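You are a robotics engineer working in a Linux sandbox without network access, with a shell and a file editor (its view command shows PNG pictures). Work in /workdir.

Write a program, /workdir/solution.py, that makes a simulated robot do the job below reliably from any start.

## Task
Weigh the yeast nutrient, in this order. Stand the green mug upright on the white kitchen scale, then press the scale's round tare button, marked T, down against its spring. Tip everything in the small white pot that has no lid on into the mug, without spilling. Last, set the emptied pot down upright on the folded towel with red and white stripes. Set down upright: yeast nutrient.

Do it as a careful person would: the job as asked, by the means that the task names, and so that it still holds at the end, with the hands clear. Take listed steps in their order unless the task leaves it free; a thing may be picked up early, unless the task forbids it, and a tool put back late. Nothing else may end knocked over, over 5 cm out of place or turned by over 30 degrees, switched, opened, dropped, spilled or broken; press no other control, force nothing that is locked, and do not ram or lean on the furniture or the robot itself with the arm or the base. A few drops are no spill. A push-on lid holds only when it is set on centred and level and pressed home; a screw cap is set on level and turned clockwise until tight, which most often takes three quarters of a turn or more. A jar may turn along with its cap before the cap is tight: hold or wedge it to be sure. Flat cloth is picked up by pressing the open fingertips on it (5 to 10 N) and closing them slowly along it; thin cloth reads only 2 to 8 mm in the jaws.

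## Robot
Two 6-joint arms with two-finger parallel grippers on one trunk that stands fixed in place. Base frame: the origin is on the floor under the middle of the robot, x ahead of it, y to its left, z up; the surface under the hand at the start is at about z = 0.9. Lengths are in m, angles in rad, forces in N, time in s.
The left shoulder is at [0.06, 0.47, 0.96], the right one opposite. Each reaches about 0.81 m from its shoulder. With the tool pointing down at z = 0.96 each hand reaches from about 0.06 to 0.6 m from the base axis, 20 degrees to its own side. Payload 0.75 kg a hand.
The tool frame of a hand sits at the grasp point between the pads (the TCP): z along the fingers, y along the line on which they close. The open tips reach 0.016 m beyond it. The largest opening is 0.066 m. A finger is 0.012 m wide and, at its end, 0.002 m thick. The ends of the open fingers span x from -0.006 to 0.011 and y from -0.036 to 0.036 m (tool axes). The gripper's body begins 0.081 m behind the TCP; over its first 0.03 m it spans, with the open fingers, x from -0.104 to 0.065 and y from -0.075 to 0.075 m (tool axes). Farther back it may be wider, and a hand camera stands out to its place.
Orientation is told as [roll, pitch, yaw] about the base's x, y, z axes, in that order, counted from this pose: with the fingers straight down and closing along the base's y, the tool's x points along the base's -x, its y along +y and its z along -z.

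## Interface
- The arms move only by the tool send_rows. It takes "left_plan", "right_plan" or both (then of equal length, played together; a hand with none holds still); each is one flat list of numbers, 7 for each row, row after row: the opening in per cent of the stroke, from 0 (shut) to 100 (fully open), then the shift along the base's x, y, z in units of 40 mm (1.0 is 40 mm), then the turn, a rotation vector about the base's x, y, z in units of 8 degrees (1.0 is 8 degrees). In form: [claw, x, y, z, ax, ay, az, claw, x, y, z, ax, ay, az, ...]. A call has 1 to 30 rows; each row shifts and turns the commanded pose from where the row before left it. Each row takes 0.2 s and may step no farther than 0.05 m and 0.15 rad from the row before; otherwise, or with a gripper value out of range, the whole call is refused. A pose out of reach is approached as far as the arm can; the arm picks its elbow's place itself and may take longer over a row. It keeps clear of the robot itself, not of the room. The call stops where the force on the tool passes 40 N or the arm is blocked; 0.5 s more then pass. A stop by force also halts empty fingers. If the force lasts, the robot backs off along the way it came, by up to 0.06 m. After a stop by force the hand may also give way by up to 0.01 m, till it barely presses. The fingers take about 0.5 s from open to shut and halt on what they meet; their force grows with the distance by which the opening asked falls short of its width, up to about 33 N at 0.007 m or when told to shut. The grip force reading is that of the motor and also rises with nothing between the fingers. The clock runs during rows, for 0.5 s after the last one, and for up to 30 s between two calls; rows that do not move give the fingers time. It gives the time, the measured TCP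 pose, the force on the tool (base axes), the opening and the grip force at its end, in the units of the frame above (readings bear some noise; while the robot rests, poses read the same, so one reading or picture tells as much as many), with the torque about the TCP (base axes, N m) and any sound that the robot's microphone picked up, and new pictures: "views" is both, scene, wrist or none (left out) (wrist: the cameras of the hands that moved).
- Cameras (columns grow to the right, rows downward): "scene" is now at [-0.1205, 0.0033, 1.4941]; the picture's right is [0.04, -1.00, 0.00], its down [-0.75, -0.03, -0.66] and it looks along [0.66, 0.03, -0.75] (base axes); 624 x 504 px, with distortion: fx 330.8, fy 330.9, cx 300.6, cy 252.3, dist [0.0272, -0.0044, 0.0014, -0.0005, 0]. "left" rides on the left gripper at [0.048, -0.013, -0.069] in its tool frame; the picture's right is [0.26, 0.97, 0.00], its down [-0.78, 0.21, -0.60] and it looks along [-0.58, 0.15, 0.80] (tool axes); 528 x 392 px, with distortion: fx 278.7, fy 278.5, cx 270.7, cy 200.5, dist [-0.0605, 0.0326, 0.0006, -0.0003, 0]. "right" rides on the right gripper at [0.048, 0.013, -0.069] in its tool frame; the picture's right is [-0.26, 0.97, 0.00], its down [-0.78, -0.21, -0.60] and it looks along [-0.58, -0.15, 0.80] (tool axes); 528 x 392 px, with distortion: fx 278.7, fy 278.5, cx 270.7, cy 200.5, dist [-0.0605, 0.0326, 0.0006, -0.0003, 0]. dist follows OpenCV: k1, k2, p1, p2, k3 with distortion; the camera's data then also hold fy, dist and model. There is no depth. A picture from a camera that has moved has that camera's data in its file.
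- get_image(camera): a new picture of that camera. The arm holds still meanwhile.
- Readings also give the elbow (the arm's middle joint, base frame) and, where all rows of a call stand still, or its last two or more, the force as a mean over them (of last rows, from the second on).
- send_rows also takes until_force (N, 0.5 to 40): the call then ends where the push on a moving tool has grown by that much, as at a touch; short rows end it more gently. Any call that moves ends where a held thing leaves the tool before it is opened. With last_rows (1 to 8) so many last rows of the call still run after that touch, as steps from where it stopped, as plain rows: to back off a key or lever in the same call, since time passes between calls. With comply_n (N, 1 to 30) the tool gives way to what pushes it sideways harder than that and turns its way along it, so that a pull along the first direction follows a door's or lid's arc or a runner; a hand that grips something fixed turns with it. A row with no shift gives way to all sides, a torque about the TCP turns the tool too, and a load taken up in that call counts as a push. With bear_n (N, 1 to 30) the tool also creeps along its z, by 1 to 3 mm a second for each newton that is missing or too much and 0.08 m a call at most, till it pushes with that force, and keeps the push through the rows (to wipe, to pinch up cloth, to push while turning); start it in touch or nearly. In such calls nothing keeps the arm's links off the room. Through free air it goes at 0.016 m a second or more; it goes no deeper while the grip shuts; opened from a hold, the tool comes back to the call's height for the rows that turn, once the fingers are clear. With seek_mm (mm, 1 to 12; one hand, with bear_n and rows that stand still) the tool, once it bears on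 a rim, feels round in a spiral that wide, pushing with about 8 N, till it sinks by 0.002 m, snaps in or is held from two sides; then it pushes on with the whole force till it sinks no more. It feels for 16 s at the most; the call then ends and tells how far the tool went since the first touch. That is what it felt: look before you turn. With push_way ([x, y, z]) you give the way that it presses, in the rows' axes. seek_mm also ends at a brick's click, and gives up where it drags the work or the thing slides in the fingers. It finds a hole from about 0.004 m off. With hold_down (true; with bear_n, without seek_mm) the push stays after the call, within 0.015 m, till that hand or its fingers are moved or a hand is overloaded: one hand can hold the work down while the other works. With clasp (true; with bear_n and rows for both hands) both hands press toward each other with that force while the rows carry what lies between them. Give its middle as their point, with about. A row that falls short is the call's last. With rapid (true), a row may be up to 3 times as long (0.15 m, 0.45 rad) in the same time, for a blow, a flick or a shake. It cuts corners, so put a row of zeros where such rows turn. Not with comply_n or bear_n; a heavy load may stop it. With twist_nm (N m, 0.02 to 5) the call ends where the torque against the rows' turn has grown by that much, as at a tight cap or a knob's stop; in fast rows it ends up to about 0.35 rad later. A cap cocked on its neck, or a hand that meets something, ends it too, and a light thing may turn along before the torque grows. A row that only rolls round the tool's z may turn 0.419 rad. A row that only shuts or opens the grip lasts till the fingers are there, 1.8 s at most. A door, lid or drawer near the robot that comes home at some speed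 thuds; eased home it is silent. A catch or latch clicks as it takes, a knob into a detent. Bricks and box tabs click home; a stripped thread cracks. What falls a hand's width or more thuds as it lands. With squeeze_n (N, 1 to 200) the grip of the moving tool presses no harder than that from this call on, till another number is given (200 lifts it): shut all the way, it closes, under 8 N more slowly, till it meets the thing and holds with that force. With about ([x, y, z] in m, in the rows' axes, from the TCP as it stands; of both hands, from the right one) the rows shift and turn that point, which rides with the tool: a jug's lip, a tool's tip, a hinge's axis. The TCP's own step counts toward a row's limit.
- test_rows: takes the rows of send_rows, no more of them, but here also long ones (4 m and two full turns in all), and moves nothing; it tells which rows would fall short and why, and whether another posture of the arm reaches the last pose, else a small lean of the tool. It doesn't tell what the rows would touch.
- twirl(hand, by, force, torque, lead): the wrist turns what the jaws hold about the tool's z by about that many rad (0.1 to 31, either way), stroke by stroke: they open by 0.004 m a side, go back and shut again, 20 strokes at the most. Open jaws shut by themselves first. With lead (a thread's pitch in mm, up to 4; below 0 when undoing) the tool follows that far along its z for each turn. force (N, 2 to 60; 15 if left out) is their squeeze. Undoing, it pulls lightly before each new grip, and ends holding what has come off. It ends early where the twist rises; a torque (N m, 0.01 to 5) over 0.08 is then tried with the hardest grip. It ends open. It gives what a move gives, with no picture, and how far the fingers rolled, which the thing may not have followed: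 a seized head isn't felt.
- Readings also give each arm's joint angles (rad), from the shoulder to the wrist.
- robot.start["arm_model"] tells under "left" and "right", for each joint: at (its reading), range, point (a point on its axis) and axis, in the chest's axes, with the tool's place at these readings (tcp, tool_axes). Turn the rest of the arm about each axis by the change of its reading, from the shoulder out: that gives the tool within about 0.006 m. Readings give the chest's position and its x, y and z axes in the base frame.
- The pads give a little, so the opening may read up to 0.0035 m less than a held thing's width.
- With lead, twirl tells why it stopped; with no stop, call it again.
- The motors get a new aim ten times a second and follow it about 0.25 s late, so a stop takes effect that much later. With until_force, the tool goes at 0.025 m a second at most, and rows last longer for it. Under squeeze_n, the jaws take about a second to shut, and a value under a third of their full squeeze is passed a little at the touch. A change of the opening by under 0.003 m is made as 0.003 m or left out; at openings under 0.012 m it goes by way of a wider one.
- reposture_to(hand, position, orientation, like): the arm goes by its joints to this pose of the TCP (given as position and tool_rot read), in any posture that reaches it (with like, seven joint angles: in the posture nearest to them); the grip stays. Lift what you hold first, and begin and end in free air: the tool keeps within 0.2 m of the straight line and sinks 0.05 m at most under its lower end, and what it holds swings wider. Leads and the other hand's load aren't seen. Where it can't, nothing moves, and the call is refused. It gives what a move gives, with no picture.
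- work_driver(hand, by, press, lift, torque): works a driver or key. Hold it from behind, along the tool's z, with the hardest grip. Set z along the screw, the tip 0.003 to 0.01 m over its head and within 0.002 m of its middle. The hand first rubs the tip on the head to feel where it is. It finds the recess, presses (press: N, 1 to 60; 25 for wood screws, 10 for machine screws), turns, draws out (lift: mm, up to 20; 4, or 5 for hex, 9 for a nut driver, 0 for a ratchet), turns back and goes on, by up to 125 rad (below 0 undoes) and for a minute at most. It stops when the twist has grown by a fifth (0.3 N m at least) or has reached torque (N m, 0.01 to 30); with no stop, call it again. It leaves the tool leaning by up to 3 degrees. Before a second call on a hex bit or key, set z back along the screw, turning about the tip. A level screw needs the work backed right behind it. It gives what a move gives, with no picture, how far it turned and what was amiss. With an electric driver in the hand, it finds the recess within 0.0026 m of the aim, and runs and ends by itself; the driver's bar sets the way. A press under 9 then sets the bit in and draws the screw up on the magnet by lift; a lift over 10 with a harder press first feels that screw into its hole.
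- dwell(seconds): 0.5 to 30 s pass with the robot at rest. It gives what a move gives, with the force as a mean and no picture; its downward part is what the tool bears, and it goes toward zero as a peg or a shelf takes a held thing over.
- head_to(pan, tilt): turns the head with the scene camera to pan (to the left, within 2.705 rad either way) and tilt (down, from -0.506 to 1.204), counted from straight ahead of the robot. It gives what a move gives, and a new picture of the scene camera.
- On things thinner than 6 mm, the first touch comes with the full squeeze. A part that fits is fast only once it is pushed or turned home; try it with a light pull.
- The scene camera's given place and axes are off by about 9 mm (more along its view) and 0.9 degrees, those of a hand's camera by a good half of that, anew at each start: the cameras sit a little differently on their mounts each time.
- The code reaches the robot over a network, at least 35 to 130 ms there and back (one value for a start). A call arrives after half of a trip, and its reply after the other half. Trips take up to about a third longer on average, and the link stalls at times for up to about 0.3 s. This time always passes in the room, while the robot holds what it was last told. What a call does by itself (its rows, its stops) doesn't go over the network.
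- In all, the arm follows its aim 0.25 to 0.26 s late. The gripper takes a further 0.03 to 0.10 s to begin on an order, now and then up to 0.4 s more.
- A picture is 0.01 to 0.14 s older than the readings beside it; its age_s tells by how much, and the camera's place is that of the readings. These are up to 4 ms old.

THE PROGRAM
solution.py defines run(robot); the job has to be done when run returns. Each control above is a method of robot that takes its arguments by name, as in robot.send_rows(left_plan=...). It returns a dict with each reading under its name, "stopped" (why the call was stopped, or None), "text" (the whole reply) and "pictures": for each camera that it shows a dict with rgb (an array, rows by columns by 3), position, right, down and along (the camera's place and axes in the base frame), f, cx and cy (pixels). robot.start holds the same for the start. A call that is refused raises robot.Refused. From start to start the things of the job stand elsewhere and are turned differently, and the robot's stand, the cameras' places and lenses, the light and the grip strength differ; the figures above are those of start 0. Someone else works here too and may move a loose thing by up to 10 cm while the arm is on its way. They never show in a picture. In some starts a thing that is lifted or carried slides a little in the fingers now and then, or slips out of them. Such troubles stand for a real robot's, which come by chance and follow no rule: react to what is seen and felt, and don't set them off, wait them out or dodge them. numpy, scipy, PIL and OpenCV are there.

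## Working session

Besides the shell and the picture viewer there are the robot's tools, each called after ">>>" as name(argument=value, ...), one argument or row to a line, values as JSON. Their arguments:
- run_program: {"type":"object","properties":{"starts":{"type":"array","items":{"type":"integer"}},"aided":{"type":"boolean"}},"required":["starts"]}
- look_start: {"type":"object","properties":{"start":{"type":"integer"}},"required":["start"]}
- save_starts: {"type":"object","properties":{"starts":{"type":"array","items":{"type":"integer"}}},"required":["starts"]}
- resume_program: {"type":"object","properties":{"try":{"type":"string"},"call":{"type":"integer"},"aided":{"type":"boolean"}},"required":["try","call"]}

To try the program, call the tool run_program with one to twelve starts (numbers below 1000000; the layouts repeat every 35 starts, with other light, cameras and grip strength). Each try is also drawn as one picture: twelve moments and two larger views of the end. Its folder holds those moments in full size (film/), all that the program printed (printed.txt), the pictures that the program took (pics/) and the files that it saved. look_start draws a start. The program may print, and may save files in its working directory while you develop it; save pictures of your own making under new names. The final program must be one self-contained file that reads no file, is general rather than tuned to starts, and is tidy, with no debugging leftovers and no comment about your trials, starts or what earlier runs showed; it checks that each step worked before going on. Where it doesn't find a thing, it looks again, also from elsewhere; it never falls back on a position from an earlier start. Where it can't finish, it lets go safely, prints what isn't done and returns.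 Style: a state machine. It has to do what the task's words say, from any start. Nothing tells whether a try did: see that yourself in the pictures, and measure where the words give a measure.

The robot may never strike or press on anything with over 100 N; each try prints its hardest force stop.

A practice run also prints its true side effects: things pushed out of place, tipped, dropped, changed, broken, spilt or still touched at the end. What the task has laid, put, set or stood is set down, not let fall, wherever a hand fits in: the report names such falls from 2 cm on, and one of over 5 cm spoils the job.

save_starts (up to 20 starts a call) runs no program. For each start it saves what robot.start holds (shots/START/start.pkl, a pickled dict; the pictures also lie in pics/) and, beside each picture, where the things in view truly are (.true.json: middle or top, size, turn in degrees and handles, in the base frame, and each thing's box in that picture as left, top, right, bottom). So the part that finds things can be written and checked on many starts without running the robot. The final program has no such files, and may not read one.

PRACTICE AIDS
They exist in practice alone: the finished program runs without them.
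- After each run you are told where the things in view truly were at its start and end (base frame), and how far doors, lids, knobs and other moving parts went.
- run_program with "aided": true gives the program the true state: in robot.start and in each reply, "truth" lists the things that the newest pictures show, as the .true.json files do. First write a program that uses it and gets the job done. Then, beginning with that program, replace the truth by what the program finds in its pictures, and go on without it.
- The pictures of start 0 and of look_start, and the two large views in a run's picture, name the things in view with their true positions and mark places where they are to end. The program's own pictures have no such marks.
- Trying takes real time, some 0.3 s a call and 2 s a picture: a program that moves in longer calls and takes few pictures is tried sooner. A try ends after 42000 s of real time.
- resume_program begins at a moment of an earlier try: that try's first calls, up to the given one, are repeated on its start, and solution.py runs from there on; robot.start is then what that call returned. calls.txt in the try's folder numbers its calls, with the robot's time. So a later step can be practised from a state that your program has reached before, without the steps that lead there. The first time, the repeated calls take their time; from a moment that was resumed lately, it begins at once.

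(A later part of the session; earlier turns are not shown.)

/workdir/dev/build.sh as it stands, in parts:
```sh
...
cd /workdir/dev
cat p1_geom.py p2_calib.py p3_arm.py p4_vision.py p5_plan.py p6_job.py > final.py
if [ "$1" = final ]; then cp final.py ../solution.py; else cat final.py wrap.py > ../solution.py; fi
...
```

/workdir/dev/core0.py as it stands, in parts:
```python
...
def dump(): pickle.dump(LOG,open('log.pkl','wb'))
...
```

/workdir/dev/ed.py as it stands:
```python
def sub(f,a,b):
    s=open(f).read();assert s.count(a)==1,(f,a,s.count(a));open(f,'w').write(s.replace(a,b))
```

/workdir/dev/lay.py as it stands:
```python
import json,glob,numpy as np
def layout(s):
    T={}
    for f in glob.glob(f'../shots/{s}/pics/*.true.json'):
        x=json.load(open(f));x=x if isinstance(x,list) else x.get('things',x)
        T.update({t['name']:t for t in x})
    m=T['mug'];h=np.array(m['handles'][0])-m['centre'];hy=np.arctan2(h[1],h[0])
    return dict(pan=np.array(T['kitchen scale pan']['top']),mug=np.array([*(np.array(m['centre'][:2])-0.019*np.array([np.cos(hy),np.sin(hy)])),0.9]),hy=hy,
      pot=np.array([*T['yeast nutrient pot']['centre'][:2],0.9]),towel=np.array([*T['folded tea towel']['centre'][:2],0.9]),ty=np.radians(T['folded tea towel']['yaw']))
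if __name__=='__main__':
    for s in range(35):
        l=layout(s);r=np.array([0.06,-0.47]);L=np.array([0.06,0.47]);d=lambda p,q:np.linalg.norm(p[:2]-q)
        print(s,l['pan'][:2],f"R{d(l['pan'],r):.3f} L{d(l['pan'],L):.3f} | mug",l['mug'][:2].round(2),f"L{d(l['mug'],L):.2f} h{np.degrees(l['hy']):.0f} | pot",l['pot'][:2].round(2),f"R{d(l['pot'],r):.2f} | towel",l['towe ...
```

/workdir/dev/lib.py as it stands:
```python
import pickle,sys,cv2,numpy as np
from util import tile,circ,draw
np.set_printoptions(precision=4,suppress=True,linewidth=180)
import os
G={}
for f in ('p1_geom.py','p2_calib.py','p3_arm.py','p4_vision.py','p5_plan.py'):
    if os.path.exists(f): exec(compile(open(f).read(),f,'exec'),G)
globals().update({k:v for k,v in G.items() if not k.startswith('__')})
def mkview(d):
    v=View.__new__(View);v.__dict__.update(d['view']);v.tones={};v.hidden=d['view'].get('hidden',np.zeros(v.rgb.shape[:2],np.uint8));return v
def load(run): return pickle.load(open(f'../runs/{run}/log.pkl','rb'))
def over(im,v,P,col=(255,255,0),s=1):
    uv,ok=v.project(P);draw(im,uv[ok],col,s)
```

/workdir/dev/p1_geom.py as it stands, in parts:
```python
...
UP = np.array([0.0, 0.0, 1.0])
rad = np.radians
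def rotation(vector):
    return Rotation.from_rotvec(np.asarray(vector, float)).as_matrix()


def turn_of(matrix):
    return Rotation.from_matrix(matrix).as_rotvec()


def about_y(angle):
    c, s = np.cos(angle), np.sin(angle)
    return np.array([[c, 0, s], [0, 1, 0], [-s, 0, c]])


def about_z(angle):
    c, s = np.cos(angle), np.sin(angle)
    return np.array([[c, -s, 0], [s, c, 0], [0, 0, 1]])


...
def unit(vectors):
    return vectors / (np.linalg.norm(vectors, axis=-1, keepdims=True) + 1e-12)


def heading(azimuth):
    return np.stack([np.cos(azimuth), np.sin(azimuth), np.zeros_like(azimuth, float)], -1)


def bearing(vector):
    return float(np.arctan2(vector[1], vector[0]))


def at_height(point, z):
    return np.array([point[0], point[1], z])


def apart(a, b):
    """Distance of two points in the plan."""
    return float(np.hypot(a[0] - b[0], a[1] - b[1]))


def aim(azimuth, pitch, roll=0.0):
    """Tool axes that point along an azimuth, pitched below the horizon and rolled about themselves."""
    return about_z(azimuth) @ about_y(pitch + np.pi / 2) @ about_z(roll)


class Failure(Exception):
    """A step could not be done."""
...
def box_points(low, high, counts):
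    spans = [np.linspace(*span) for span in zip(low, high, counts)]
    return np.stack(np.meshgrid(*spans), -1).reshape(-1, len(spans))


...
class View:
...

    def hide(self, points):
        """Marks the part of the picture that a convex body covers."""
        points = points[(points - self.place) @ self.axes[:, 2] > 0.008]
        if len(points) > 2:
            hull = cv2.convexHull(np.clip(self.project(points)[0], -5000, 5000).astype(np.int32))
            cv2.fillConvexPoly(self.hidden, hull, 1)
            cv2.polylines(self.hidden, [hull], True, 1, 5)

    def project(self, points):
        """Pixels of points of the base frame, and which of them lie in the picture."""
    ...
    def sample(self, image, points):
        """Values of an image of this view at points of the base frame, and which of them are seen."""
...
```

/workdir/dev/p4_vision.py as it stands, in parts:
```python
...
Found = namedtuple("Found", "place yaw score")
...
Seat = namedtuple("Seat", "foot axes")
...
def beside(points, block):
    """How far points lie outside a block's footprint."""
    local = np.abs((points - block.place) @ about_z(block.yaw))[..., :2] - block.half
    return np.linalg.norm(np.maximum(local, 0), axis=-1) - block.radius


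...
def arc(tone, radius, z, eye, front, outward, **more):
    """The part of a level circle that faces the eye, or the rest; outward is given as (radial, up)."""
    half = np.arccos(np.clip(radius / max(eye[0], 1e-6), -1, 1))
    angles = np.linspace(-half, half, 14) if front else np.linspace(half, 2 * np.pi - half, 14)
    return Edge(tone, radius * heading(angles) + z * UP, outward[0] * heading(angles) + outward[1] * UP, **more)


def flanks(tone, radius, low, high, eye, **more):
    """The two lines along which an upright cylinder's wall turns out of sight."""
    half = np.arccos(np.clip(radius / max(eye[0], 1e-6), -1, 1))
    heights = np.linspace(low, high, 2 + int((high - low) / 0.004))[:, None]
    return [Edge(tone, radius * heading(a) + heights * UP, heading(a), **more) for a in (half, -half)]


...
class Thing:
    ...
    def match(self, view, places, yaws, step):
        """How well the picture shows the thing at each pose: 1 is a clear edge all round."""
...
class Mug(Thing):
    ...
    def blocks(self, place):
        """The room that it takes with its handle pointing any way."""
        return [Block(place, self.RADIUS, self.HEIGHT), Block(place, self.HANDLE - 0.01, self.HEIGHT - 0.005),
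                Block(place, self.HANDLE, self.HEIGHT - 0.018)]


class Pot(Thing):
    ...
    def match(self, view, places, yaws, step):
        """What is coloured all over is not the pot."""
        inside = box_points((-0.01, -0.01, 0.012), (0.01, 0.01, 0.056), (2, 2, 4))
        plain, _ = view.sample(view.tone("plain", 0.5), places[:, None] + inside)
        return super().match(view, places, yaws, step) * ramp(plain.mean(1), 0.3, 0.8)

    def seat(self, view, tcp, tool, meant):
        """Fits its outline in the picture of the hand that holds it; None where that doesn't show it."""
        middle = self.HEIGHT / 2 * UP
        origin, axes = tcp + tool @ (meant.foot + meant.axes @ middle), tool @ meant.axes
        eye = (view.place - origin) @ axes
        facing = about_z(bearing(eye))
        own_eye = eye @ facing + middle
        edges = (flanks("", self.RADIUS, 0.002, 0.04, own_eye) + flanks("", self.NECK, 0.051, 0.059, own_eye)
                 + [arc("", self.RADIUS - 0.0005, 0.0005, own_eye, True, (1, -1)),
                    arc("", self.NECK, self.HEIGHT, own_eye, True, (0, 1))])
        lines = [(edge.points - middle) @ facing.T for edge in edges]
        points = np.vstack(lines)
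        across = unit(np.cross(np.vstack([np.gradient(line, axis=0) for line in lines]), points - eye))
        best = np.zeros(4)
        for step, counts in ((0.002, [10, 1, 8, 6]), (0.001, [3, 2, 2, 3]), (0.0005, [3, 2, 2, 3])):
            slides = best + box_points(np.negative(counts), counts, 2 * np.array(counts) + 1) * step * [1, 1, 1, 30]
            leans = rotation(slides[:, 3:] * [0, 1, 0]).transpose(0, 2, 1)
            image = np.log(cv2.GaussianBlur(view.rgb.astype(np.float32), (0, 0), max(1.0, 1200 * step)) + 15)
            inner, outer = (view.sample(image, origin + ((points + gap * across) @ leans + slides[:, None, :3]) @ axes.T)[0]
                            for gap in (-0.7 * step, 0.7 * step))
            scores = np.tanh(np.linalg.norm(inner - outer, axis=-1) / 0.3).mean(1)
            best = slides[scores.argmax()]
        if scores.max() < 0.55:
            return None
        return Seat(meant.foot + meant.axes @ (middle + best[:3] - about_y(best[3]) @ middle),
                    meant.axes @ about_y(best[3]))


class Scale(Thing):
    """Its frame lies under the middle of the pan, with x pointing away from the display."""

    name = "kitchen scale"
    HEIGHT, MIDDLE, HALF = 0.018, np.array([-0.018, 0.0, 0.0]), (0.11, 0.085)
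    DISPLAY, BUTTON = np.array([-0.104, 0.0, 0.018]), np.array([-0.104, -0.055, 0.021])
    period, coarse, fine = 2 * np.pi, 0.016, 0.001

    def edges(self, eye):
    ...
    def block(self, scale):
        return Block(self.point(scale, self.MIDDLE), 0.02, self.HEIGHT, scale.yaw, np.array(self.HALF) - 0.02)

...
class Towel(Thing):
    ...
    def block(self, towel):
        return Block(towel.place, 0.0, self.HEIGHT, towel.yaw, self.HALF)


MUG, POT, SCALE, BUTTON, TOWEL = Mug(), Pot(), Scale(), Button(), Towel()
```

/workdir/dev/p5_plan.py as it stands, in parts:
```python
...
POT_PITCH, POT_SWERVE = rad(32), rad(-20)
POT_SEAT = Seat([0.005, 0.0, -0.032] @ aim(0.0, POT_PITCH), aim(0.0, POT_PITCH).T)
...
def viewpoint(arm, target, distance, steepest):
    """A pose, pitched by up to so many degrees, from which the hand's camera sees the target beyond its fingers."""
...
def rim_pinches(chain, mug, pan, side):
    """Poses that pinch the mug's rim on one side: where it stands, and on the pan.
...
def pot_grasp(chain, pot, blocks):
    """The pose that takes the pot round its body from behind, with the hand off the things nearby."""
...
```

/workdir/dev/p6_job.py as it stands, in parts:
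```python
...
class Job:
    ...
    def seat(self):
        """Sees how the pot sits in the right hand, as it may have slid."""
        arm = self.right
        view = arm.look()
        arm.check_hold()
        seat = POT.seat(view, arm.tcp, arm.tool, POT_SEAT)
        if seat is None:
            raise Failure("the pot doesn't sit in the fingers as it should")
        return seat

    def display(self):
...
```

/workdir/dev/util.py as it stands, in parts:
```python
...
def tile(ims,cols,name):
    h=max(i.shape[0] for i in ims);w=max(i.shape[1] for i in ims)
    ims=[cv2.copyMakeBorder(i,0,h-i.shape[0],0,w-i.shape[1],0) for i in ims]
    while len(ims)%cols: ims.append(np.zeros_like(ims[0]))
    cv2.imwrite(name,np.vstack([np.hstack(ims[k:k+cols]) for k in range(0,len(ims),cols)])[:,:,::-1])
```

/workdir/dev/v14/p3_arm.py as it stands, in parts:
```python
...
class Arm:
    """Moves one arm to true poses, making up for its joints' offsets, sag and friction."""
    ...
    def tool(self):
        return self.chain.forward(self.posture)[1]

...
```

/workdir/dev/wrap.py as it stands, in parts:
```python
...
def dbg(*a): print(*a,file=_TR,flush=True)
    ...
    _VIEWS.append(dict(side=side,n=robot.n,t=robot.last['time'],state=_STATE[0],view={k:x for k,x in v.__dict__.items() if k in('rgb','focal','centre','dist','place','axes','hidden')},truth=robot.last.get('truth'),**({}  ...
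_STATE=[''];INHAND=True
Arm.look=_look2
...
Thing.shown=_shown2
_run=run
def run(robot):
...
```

View /workdir/dev/z.png

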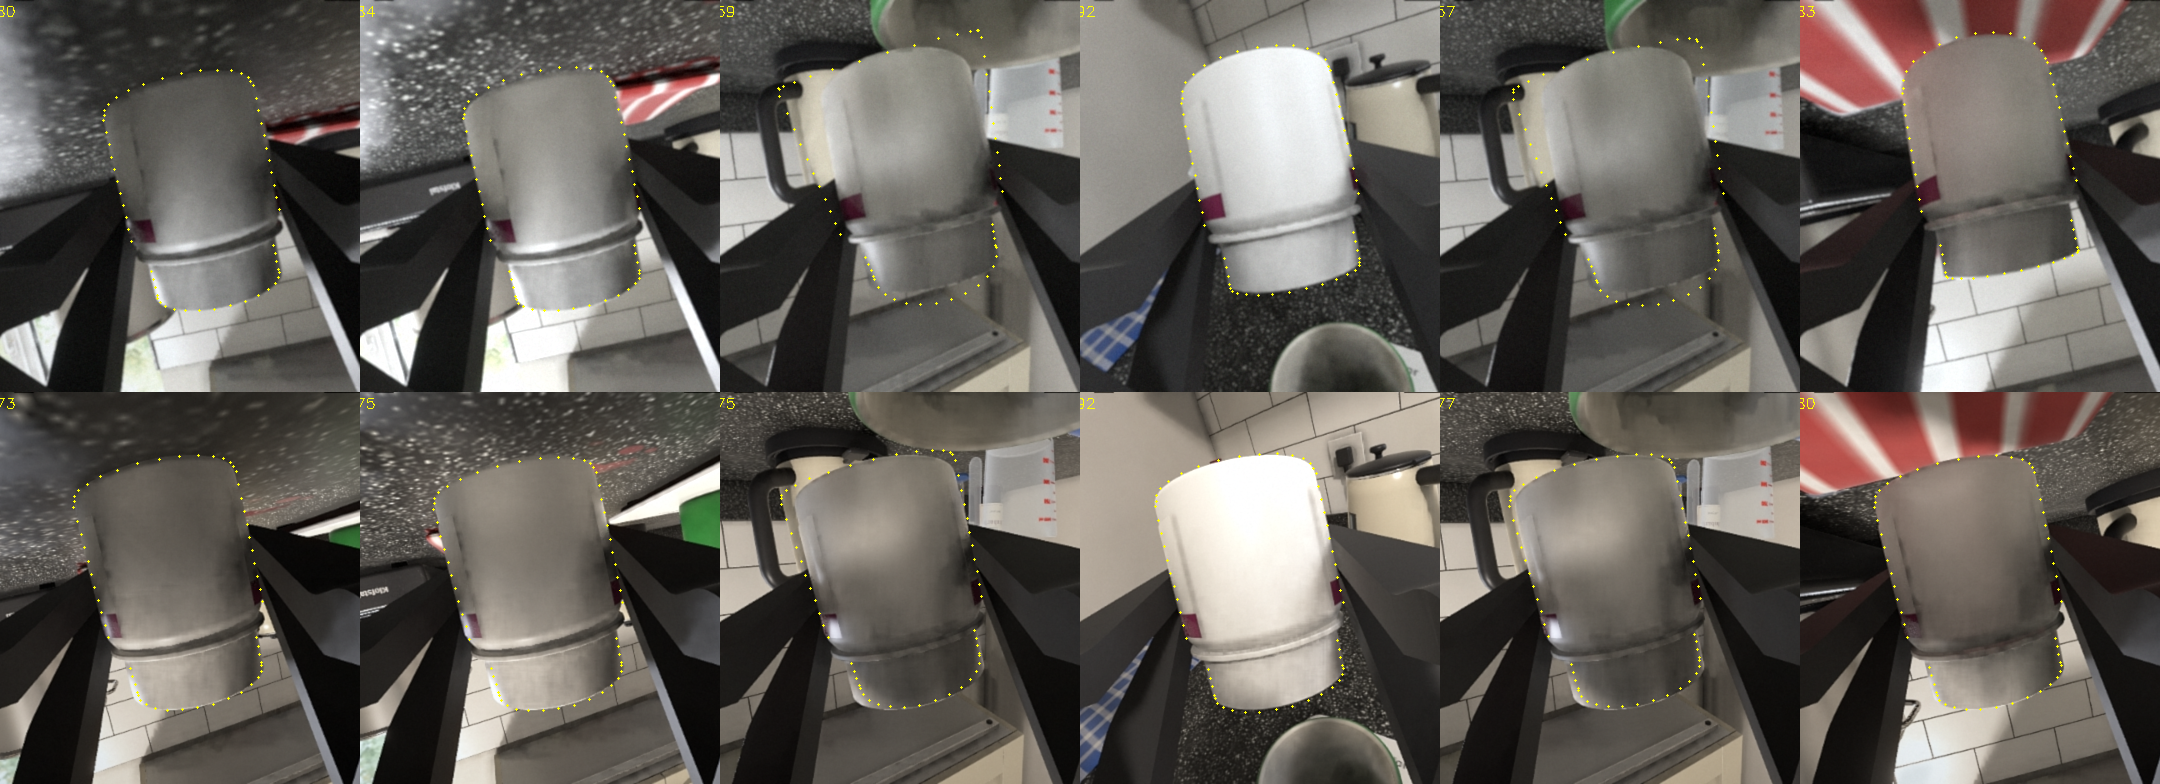

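```bash
cd /workdir/dev; cat > t16.py <<'E'
from lib import *
import glob,time,os
PITCH=rad(32)
if not os.path.exists('held.pkl'):
    S=[]
    for f in sorted(glob.glob('../runs/01[4-9]*/log.pkl')):
        run=f.split('/')[2]
        for i,d in enumerate(load(run)['views']):
            if d['side']=='right' and 0.036<d['width']<0.052: S.append((run,i,d))
    pickle.dump(S,open('held.pkl','wb'))
S=pickle.load(open('held.pkl','rb'))
PAR=dict(neck=0.0202,eps=0.02,k=2.0,bead=0,top=8,R=0.024)
for a in sys.argv[1:]:
    k,v=a.split('=');PAR[k]=float(v)
def seat(self,view,origin,axes):
    middle=0.03*UP
    eye=(view.place-origin)@axes;facing=about_z(bearing(eye));own=eye@facing+middle
    edges=(flanks("",PAR['R'],0.002,0.04,own)+flanks("",PAR['neck'],0.051,0.059,own)+[arc("",PAR['R']-0.0005,0.0005,own,True,(1,-1)),arc("",PAR['neck'],self.HEIGHT,own,True,(0,1))])
    if PAR['bead']: edges+=[arc("",0.0235,PAR['bead'],own,True,(0,1))]
    lines=[(e.points-middle)@facing.T for e in edges];points=np.vstack(lines)
    along=unit(np.vstack([np.gradient(l,axis=0) for l in lines]))
    pix=lambda p:view.project(origin+p@axes.T)[0]
    t=unit(pix(points+0.001*along)-pix(points))
    grey=np.log(view.rgb.astype(np.float32)+15)
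    def tensor(blur):
        im=cv2.GaussianBlur(grey,(0,0),1.2);gx,gy=(cv2.Sobel(im,-1,*d,scale=1/8) for d in((1,0),(0,1)))
        T=np.stack([(gx*gx-gy*gy).sum(-1),2*(gx*gy).sum(-1)],-1);m=(gx*gx+gy*gy).sum(-1)
        return cv2.GaussianBlur(T/(m+PAR['eps']**2)[...,None],(0,0),blur)
    w=-np.c_[t[:,0]**2-t[:,1]**2,2*t[:,0]*t[:,1]]
    best=np.zeros((1,4))
    for step,counts,keep in ((0.002,[10,1,8,6],int(PAR['top'])),(0.001,[2,1,1,2],3),(0.0005,[2,2,2,2],1)):
        slides=(best[:,None]+box_points(np.negative(counts),counts,2*np.array(counts)+1)*step*[1,1,1,30]).reshape(-1,4)
        leans=rotation(slides[:,3:]*[0,1,0]).transpose(0,2,1)
        v,_=view.sample(tensor(1500*step),origin+(points@leans+slides[:,None,:3])@axes.T)
        scores=(v*w).sum(-1).mean(1);best=slides[np.argsort(-scores)[:keep]]
    return best[0],scores.max(),points
ims=[];E=[];ref={}
for run,i,d in S:
    v=mkview(d);tcp,tool=d['tcp'],d['tool'];F=tool@aim(0,PITCH).T;o=tcp-0.002*F[:,2];t=time.time()
    b,s,P=seat(POT,v,o,F)
    tr=[x for x in d['truth'] if x.get('name')=='yeast nutrient pot'][0]
    c=(np.array(tr['centre'])-o)@F;ref.setdefault(run,c-b[:3]);e=(b[:3]-c+ref[run])*1000
    A=F@about_y(b[3]);te=np.degrees(np.arccos(A[2,2]))-tr['tilt'];E.append([e[0],e[2],te,s])
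    if abs(e[0])>3 or abs(te)>4 or s<0.5 or (run[9:],i) in(('11',37),('15',42),('16',37),('7',37)):
        print(run[9:],i,(b[:3]*1000).round(1),f"{np.degrees(b[3]):.1f} s{s:.2f}",e.round(1),round(te))
        im=v.rgb.copy();over(im,v,o+F@b[:3]+P@A.T);ims.append(im[:,80:440])
E=np.array(E);print(PAR,'rms',np.sqrt((E**2).mean(0)),'min score',E[:,3].min(),time.time()-t)
tile(ims[:12],6,'z.png')
E
python3 t16.py; python3 t16.py eps=0.01;python3 t16.py eps=0.01 bead=0.047
```

```text
11 37 [-3.5  0.5 -4. ] -10.3 s0.57 [-0.6  3.5  0. ] 3
15 42 [-4.5  0.   2. ] 2.6 s0.68 [-2.7 -3.1 -1.9] 0
16 37 [-1.   0.5  1. ] -1.7 s0.76 [ 0.3  2.9 -1. ] 1
7 37 [-7.5  0.  -2. ] 4.3 s0.64 [-0.8  1.9 -0.5] 0
{'neck': 0.0202, 'eps': 0.02, 'k': 2.0, 'bead': 0, 'top': 8, 'R': 0.024} rms [1.2028 1.1436 1.486  0.7073] min score 0.5603114648113114 0.14858794212341309
11 37 [-3.5  0.  -4.5] -6.9 s0.63 [-0.6  3.  -0.5] 1
15 42 [-4.5  0.   2. ] 3.4 s0.71 [-2.7 -3.1 -1.9] 0
16 37 [-1.   0.5  1. ] -1.7 s0.79 [ 0.3  2.9 -1. ] 1
17 40 [ 0. -1.  1.] -1.7 s0.72 [ 3.2 -2.1 -0.3] 1
17 43 [-0.5  0.   1. ] 0.0 s0.83 [ 3.5 10.   0.8] 0
7 37 [-7.5  0.  -2. ] 4.3 s0.70 [-0.8  1.9 -0.5] 0
{'neck': 0.0202, 'eps': 0.01, 'k': 2.0, 'bead': 0, 'top': 8, 'R': 0.024} rms [1.3521 1.1382 1.5887 0.7359] min score 0.6210609679195023 0.13255977630615234
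10 35 [-4.  -0.5  3.5] -7.7 s0.58 [0. 0. 0.] 7
11 37 [-3.5  0.5 -4. ] -12.0 s0.57 [-1.1  4.   0. ] 5
11 42 [-3.5  0.5 -4. ] -12.0 s0.54 [-1.8  3.7  0.4] 5
14 36 [0.  0.5 0.5] -5.2 s0.62 [ 0.6 -0.3 -0.6] 5
15 40 [-2.5  0.   2.5] -6.0 s0.56 [0. 0. 0.] 6
15 41 [-2.  -0.5  3. ] -7.7 s0.55 [ 0.2 -0.9  1. ] 8
15 42 [-4.  0.  2.] 2.6 s0.57 [-3.2 -3.1 -1.9] 0
15 47 [-4.5  0.   2. ] 3.4 s0.56 [-3.1 -3.2 -3.2] 0
16 35 [-0.5  1.   1. ] -6.0 s0.60 [0. 0. 0.] 6
16 36 [0.  1.  0.5] -7.7 s0.60 [ 1.6  0.  -0.4] 8
16 37 [-1.   0.5  1. ] -1.7 s0.65 [-0.2  2.4 -1. ] 1
16 40 [-5.5 -0.5 -1. ] -5.2 s0.75 [ 0.3  0.1 -0.9] -4
17 38 [0.5 0.  1. ] -5.2 s0.54 [0. 0. 0.] 5
17 39 [0.  0.5 1.5] -7.7 s0.49 [0.3 1.8 0.7] 8
18 43 [-1.5  0.5  1. ] -6.9 s0.65 [ 0.3 -3.3 -2.4] 7
20 35 [1.5 0.5 1. ] -5.2 s0.62 [0. 0. 0.] 5
20 36 [0.  0.5 0. ] -4.3 s0.57 [-1.9  0.4  0.3] 5
22 37 [ 1.5 -0.5  3. ] -6.9 s0.63 [0. 0. 0.] 7
22 38 [0.5 0.  2.5] -6.9 s0.67 [-0.4  1.   0.2] 6
7 35 [-1.5  0.  -0.5] -6.9 s0.59 [0. 0. 0.] 7
7 36 [-1.5  0.  -0.5] -6.9 s0.58 [-0.3 -0.1 -0.2] 7
7 37 [-7.5  0.  -2. ] 5.2 s0.54 [-1.3  1.4 -0.5] 0
7 43 [-7. -1. -5.] 5.2 s0.56 [1.3 0.5 0.5] -7
{'neck': 0.0202, 'eps': 0.01, 'k': 2.0, 'bead': 0.047, 'top': 8, 'R': 0.024} rms [1.2879 1.1801 3.8677 0.6347] min score 0.4877987842556626 0.1744222640991211
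```

```bash
cd /workdir/dev; cat > e9.py <<'E'
from ed import sub
import re
f='p4_vision.py';s=open(f).read()
a=s.index('    def seat(self');b=s.index('class Scale(Thing)')
s=s[:a]+'''    def seat(self, view, tcp, tool, meant):
        """Fits its outline in the picture of the hand that holds it; where that is unclear, it sits as meant."""
        middle = self.HEIGHT / 2 * UP
        origin, axes = tcp + tool @ (meant.foot + meant.axes @ middle), tool @ meant.axes
        facing = about_z(bearing((view.place - origin) @ axes))
        eye = (view.place - origin) @ axes @ facing + middle
        edges = (flanks("white", self.RADIUS, 0.002, 0.04, eye) + flanks("white", self.NECK, 0.051, 0.059, eye)
                 + [arc("white", self.RADIUS - 0.0005, 0.0005, eye, True, (1, -1)),
                    arc("white", self.NECK, self.HEIGHT, eye, True, (0, 1))])
        lines = [(edge.points - middle) @ facing.T for edge in edges]
        du, dv = unit(np.vstack([np.gradient(view.project(origin + line @ axes.T)[0], axis=0) for line in lines])).T
        ways, grain = np.c_[du * du - dv * dv, 2 * du * dv], view.grain()
        best = np.zeros((1, 4))
        for step, counts, keep in ((0.002, [10, 1, 8, 6], 8), (0.001, [2, 1, 1, 2], 3), (0.0005, [2, 2, 2, 2], 1)):
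            nudges = box_points(np.negative(counts), counts, 2 * np.array(counts) + 1) * step * [1, 1, 1, 30]
            slides = (best[:, None] + nudges).reshape(-1, 4)
            points = np.vstack(lines) @ rotation(slides[:, 3:] * [0, -1, 0]) + slides[:, None, :3]
            found, _ = view.sample(cv2.GaussianBlur(grain, (0, 0), 1500 * step), origin + points @ axes.T)
            scores = (found * ways).sum(-1).mean(1)
            best = slides[np.argsort(-scores)[:keep]]
        if scores.max() < 0.45:
            return meant
        shift, lean = best[0, :3], about_y(best[0, 3])
        return Seat(meant.foot + meant.axes @ (middle + shift - lean @ middle), meant.axes @ lean)


'''+s[b:]
open(f,'w').write(s)
sub('p1_geom.py','''    def hide(self, points):
''','''    def grain(self):
        """Which way edges run at each pixel, however faint: cosine and sine of twice the angle."""
        image = cv2.GaussianBlur(np.log(self.rgb.astype(np.float32) + 15), (0, 0), 1.2)
        gu, gv = (cv2.Sobel(image, -1, *order, scale=1 / 8) for order in ((1, 0), (0, 1)))
        strength = (gu * gu + gv * gv).sum(-1, keepdims=True) + 0.015 ** 2
        return np.stack([(gv * gv - gu * gu).sum(-1), -2 * (gu * gv).sum(-1)], -1) / strength

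    def hide(self, points):
''')
sub('p6_job.py','''        seat = POT.seat(view, arm.tcp, arm.tool, POT_SEAT)
        if seat is None:
            raise Failure("the pot doesn't sit in the fingers as it should")
        return seat
''','''        return POT.seat(view, arm.tcp, arm.tool, POT_SEAT)
''')
sub('wrap.py','_run=run','''_seat=Pot.seat
def _seat2(self,view,tcp,tool,meant):
    s=_seat(self,view,tcp,tool,meant);c=lambda x:(x.foot+0.03*x.axes[:,2])@meant.axes
    dbg(f'    seat v{len(_VIEWS)-1}',"NONE" if s is meant else "%.0f,%.0f,%.0f°"%(*((c(s)-c(meant))[[0,2]]*1000),np.degrees(turn_of(meant.axes.T@s.axes)[1])));return s
Pot.seat=_seat2
_run=run''')
sub('wrap.py','INHAND=True','INHAND=False')
sub('brief.sh',"    m=re.match(r'\\s+(change|figures|calib) (.*)',l)","    m=re.match(r'\\s+(change|figures|calib|seat)(?: v\\d+)? (.*)',l)")
E
python3 e9.py; ./build.sh; awk 'length>120{print FILENAME": "FNR}' p?_*.py
cat > t17.py <<'E'
from lib import *
S=pickle.load(open('held.pkl','rb'))
old=Seat([0.0,0.0,-0.032]@aim(0.0,POT_PITCH),POT_SEAT.axes)
for run,i,d in S:
    if run[9:] in('11','16'):
        s=POT.seat(mkview(d),d['tcp'],d['tool'],old);c=lambda x:(x.foot+0.03*x.axes[:,2])@old.axes
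        print(run,i,((c(s)-c(old))*1000).round(1),np.degrees(turn_of(old.axes.T@s.axes)).round(1))
E
python3 t17.py; cat t7.py
```

```text
1267 final.py
014_start11 35 [-2.  0.  1.] [ 0.  -1.7  0. ]
014_start11 36 [-2.  0.  1.] [ 0.  -0.9  0. ]
014_start11 37 [-3.5  0.  -4.5] [ 0.  -6.9  0. ]
014_start11 40 [-3.5  0.  -4.5] [ 0.  -6.9  0. ]
014_start11 42 [-3.5  0.  -4.5] [ 0. -6.  0.]
014_start11 43 [-3.   0.  -7.5] [  0.  -11.2   0. ]
014_start16 35 [-1.   0.5  1. ] [ 0.  -0.9  0. ]
014_start16 36 [-1.   0.5  1. ] [ 0.  -0.9  0. ]
014_start16 37 [-1.   0.5  1. ] [ 0.  -1.7  0. ]
014_start16 40 [-6.  0. -1.] [ 0.  -4.3  0. ]
014_start16 42 [-9.5  0.5  2. ] [0.  6.9 0. ]
014_start16 43 [-13.    0.5   2.5] [ 0.  10.3  0. ]
from lib import *
from lay import layout
S=pickle.load(open('../shots/0/start.pkl','rb'))
class Rb: start=S
L,R=Arm(Rb,'left'),Arm(Rb,'right')
def ang(arm,tcp,tool):
    z=tool[:,2];p=np.degrees(np.arcsin(-z[2]));az=bearing(z);r=turn_of(aim(az,rad(p)).T@tool)[2]
    q=arm.chain.inverse(tcp,tool)
    return f'p{p:.0f} s{np.degrees(wrap(az-bearing(tcp-arm.chain.shoulder))):.0f} r{np.degrees(r):.0f} q3 {q[2]:.2f} q5 {q[4]:.2f}'
for s in range(35):
    l=layout(s);sc=Found(at_height(l['pan'],0.9),0.0,1);tw=Found(l['towel'],l['ty'],1);out=f'{s}'
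    for n,f in (('mug',lambda:ang(L,*rim_pinches(L.chain,l['mug'],l['pan'],1)[1])),('tare',lambda:ang(R,*button_press(R.chain,SCALE.point(sc,SCALE.BUTTON),MUG.blocks(l['pan'])+[Block(l['pot'],0.024,0.06)]))),
        ('pot',lambda:ang(R,*pot_grasp(R.chain,l['pot'],MUG.blocks(l['pan'])+[SCALE.block(sc),TOWEL.block(tw)]))),('tow',lambda:ang(R,*pot_grasp(R.chain,l['towel']+0.017*UP,MUG.blocks(l['pan'])+[SCALE.block(sc)]))),
        ('vm',lambda:ang(L,*viewpoint(L,l['mug']+0.06*UP,0.24))[:3]),('vp',lambda:ang(R,*viewpoint(R,l['pot']+0.04*UP,0.2))[:3]),('vt',lambda:ang(R,*viewpoint(R,l['towel']+0.057*UP,0.2))[:3])):
        try: out+=f' |{n} '+f()
        except Failure as e: out+=f' |{n} FAIL'
    print(out)
```

```bash
cd /workdir/dev; cat > t18.py <<'E'
from lib import *
from lay import layout
from collections import Counter
S=pickle.load(open('../shots/0/start.pkl','rb'))
class Rb: start=S
L,R=Arm(Rb,'left'),Arm(Rb,'right')
rng=np.random.default_rng(0);C=Counter();bad=[]
for s in range(35):
    l=layout(s);sc=Found(at_height(l['pan'],0.9),0.0,1);tw=Found(l['towel'],l['ty'],1)
    for k in range(8):
        d=rng.uniform(0.05,0.1)*heading(rng.uniform(0,6.28))
        mug,pot,tow=l['mug']+d,l['pot']+d,l['towel']+d
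        T={}
        if beside(mug,SCALE.block(sc))>0.045:
            T['mug']=(mug,lambda:[rim_pinches(L.chain,mug,l['pan'],x) for x in(1,-1)]);T['vm']=(mug,lambda:viewpoint(L,mug+0.05*UP,0.22,70))
        if beside(pot,SCALE.block(sc))>0.03 and beside(pot,TOWEL.block(tw))>0.03 and pot[0]>0.2:
            T['pot']=(pot,lambda:pot_grasp(R.chain,pot,MUG.blocks(l['pan'])+[SCALE.block(sc),TOWEL.block(tw)]));T['vp']=(pot,lambda:viewpoint(R,pot+0.05*UP,0.22,90))
        if beside(tow,SCALE.block(sc))>0.08:
            T['tow']=(tow,lambda:pot_grasp(R.chain,tow+0.017*UP,MUG.blocks(l['pan'])+[SCALE.block(sc)]));T['vt']=(tow,lambda:viewpoint(R,tow+0.05*UP,0.22,90))
        for n,(p,f) in T.items():
            C[n]+=1
            try: f()
            except Failure: C[n+'!']+=1;bad.append((n,s,p[:2].round(2).tolist(),round(apart(p,(L if 'm' in n else R).chain.shoulder),3)))
print(C);[print(b) for b in sorted(bad)]
E
time python3 t18.py; grep -h "kitchen\|counter\|worktop" -i ../shots/0/pics/*scene.true.json | head -3 | cut -c1-600
```

```text
Counter({'pot': 242, 'vp': 242, 'tow': 241, 'vt': 241, 'mug': 239, 'vm': 239, 'tow!': 1})
('tow', 20, [0.74, -0.16], 0.746)
{"time_s": 0.0, "things": [{"name": "mug", "centre": [0.489, 0.173, 0.947], "size": [0.116, 0.078, 0.095], "yaw": -172.0, "tilt": 0, "foot_top_z": [0.9, 0.995], "handles": [[0.436, 0.165, 0.955]], "box": [226, 179, 262, 227]}, {"name": "kitchen scale pan", "top": [0.448, 0.0, 0.918], "size": [0.146, 0.14], "yaw": -90.0}, {"name": "kitchen scale tare button", "centre": [0.344, -0.055, 0.919], "handles": [[0.344, -0.055, 0.921]], "moves": "slides", "axis": [0.0, 0.0, -1.0], "now": -0.0, "shut_open": [0.0, 0.002], "box": [335, 260, 343, 267]}, {"name": "yeast nutrient pot", "centre": [0.292, -0.1
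real	0m1.927s
user	0m2.091s
sys	0m0.032s
```

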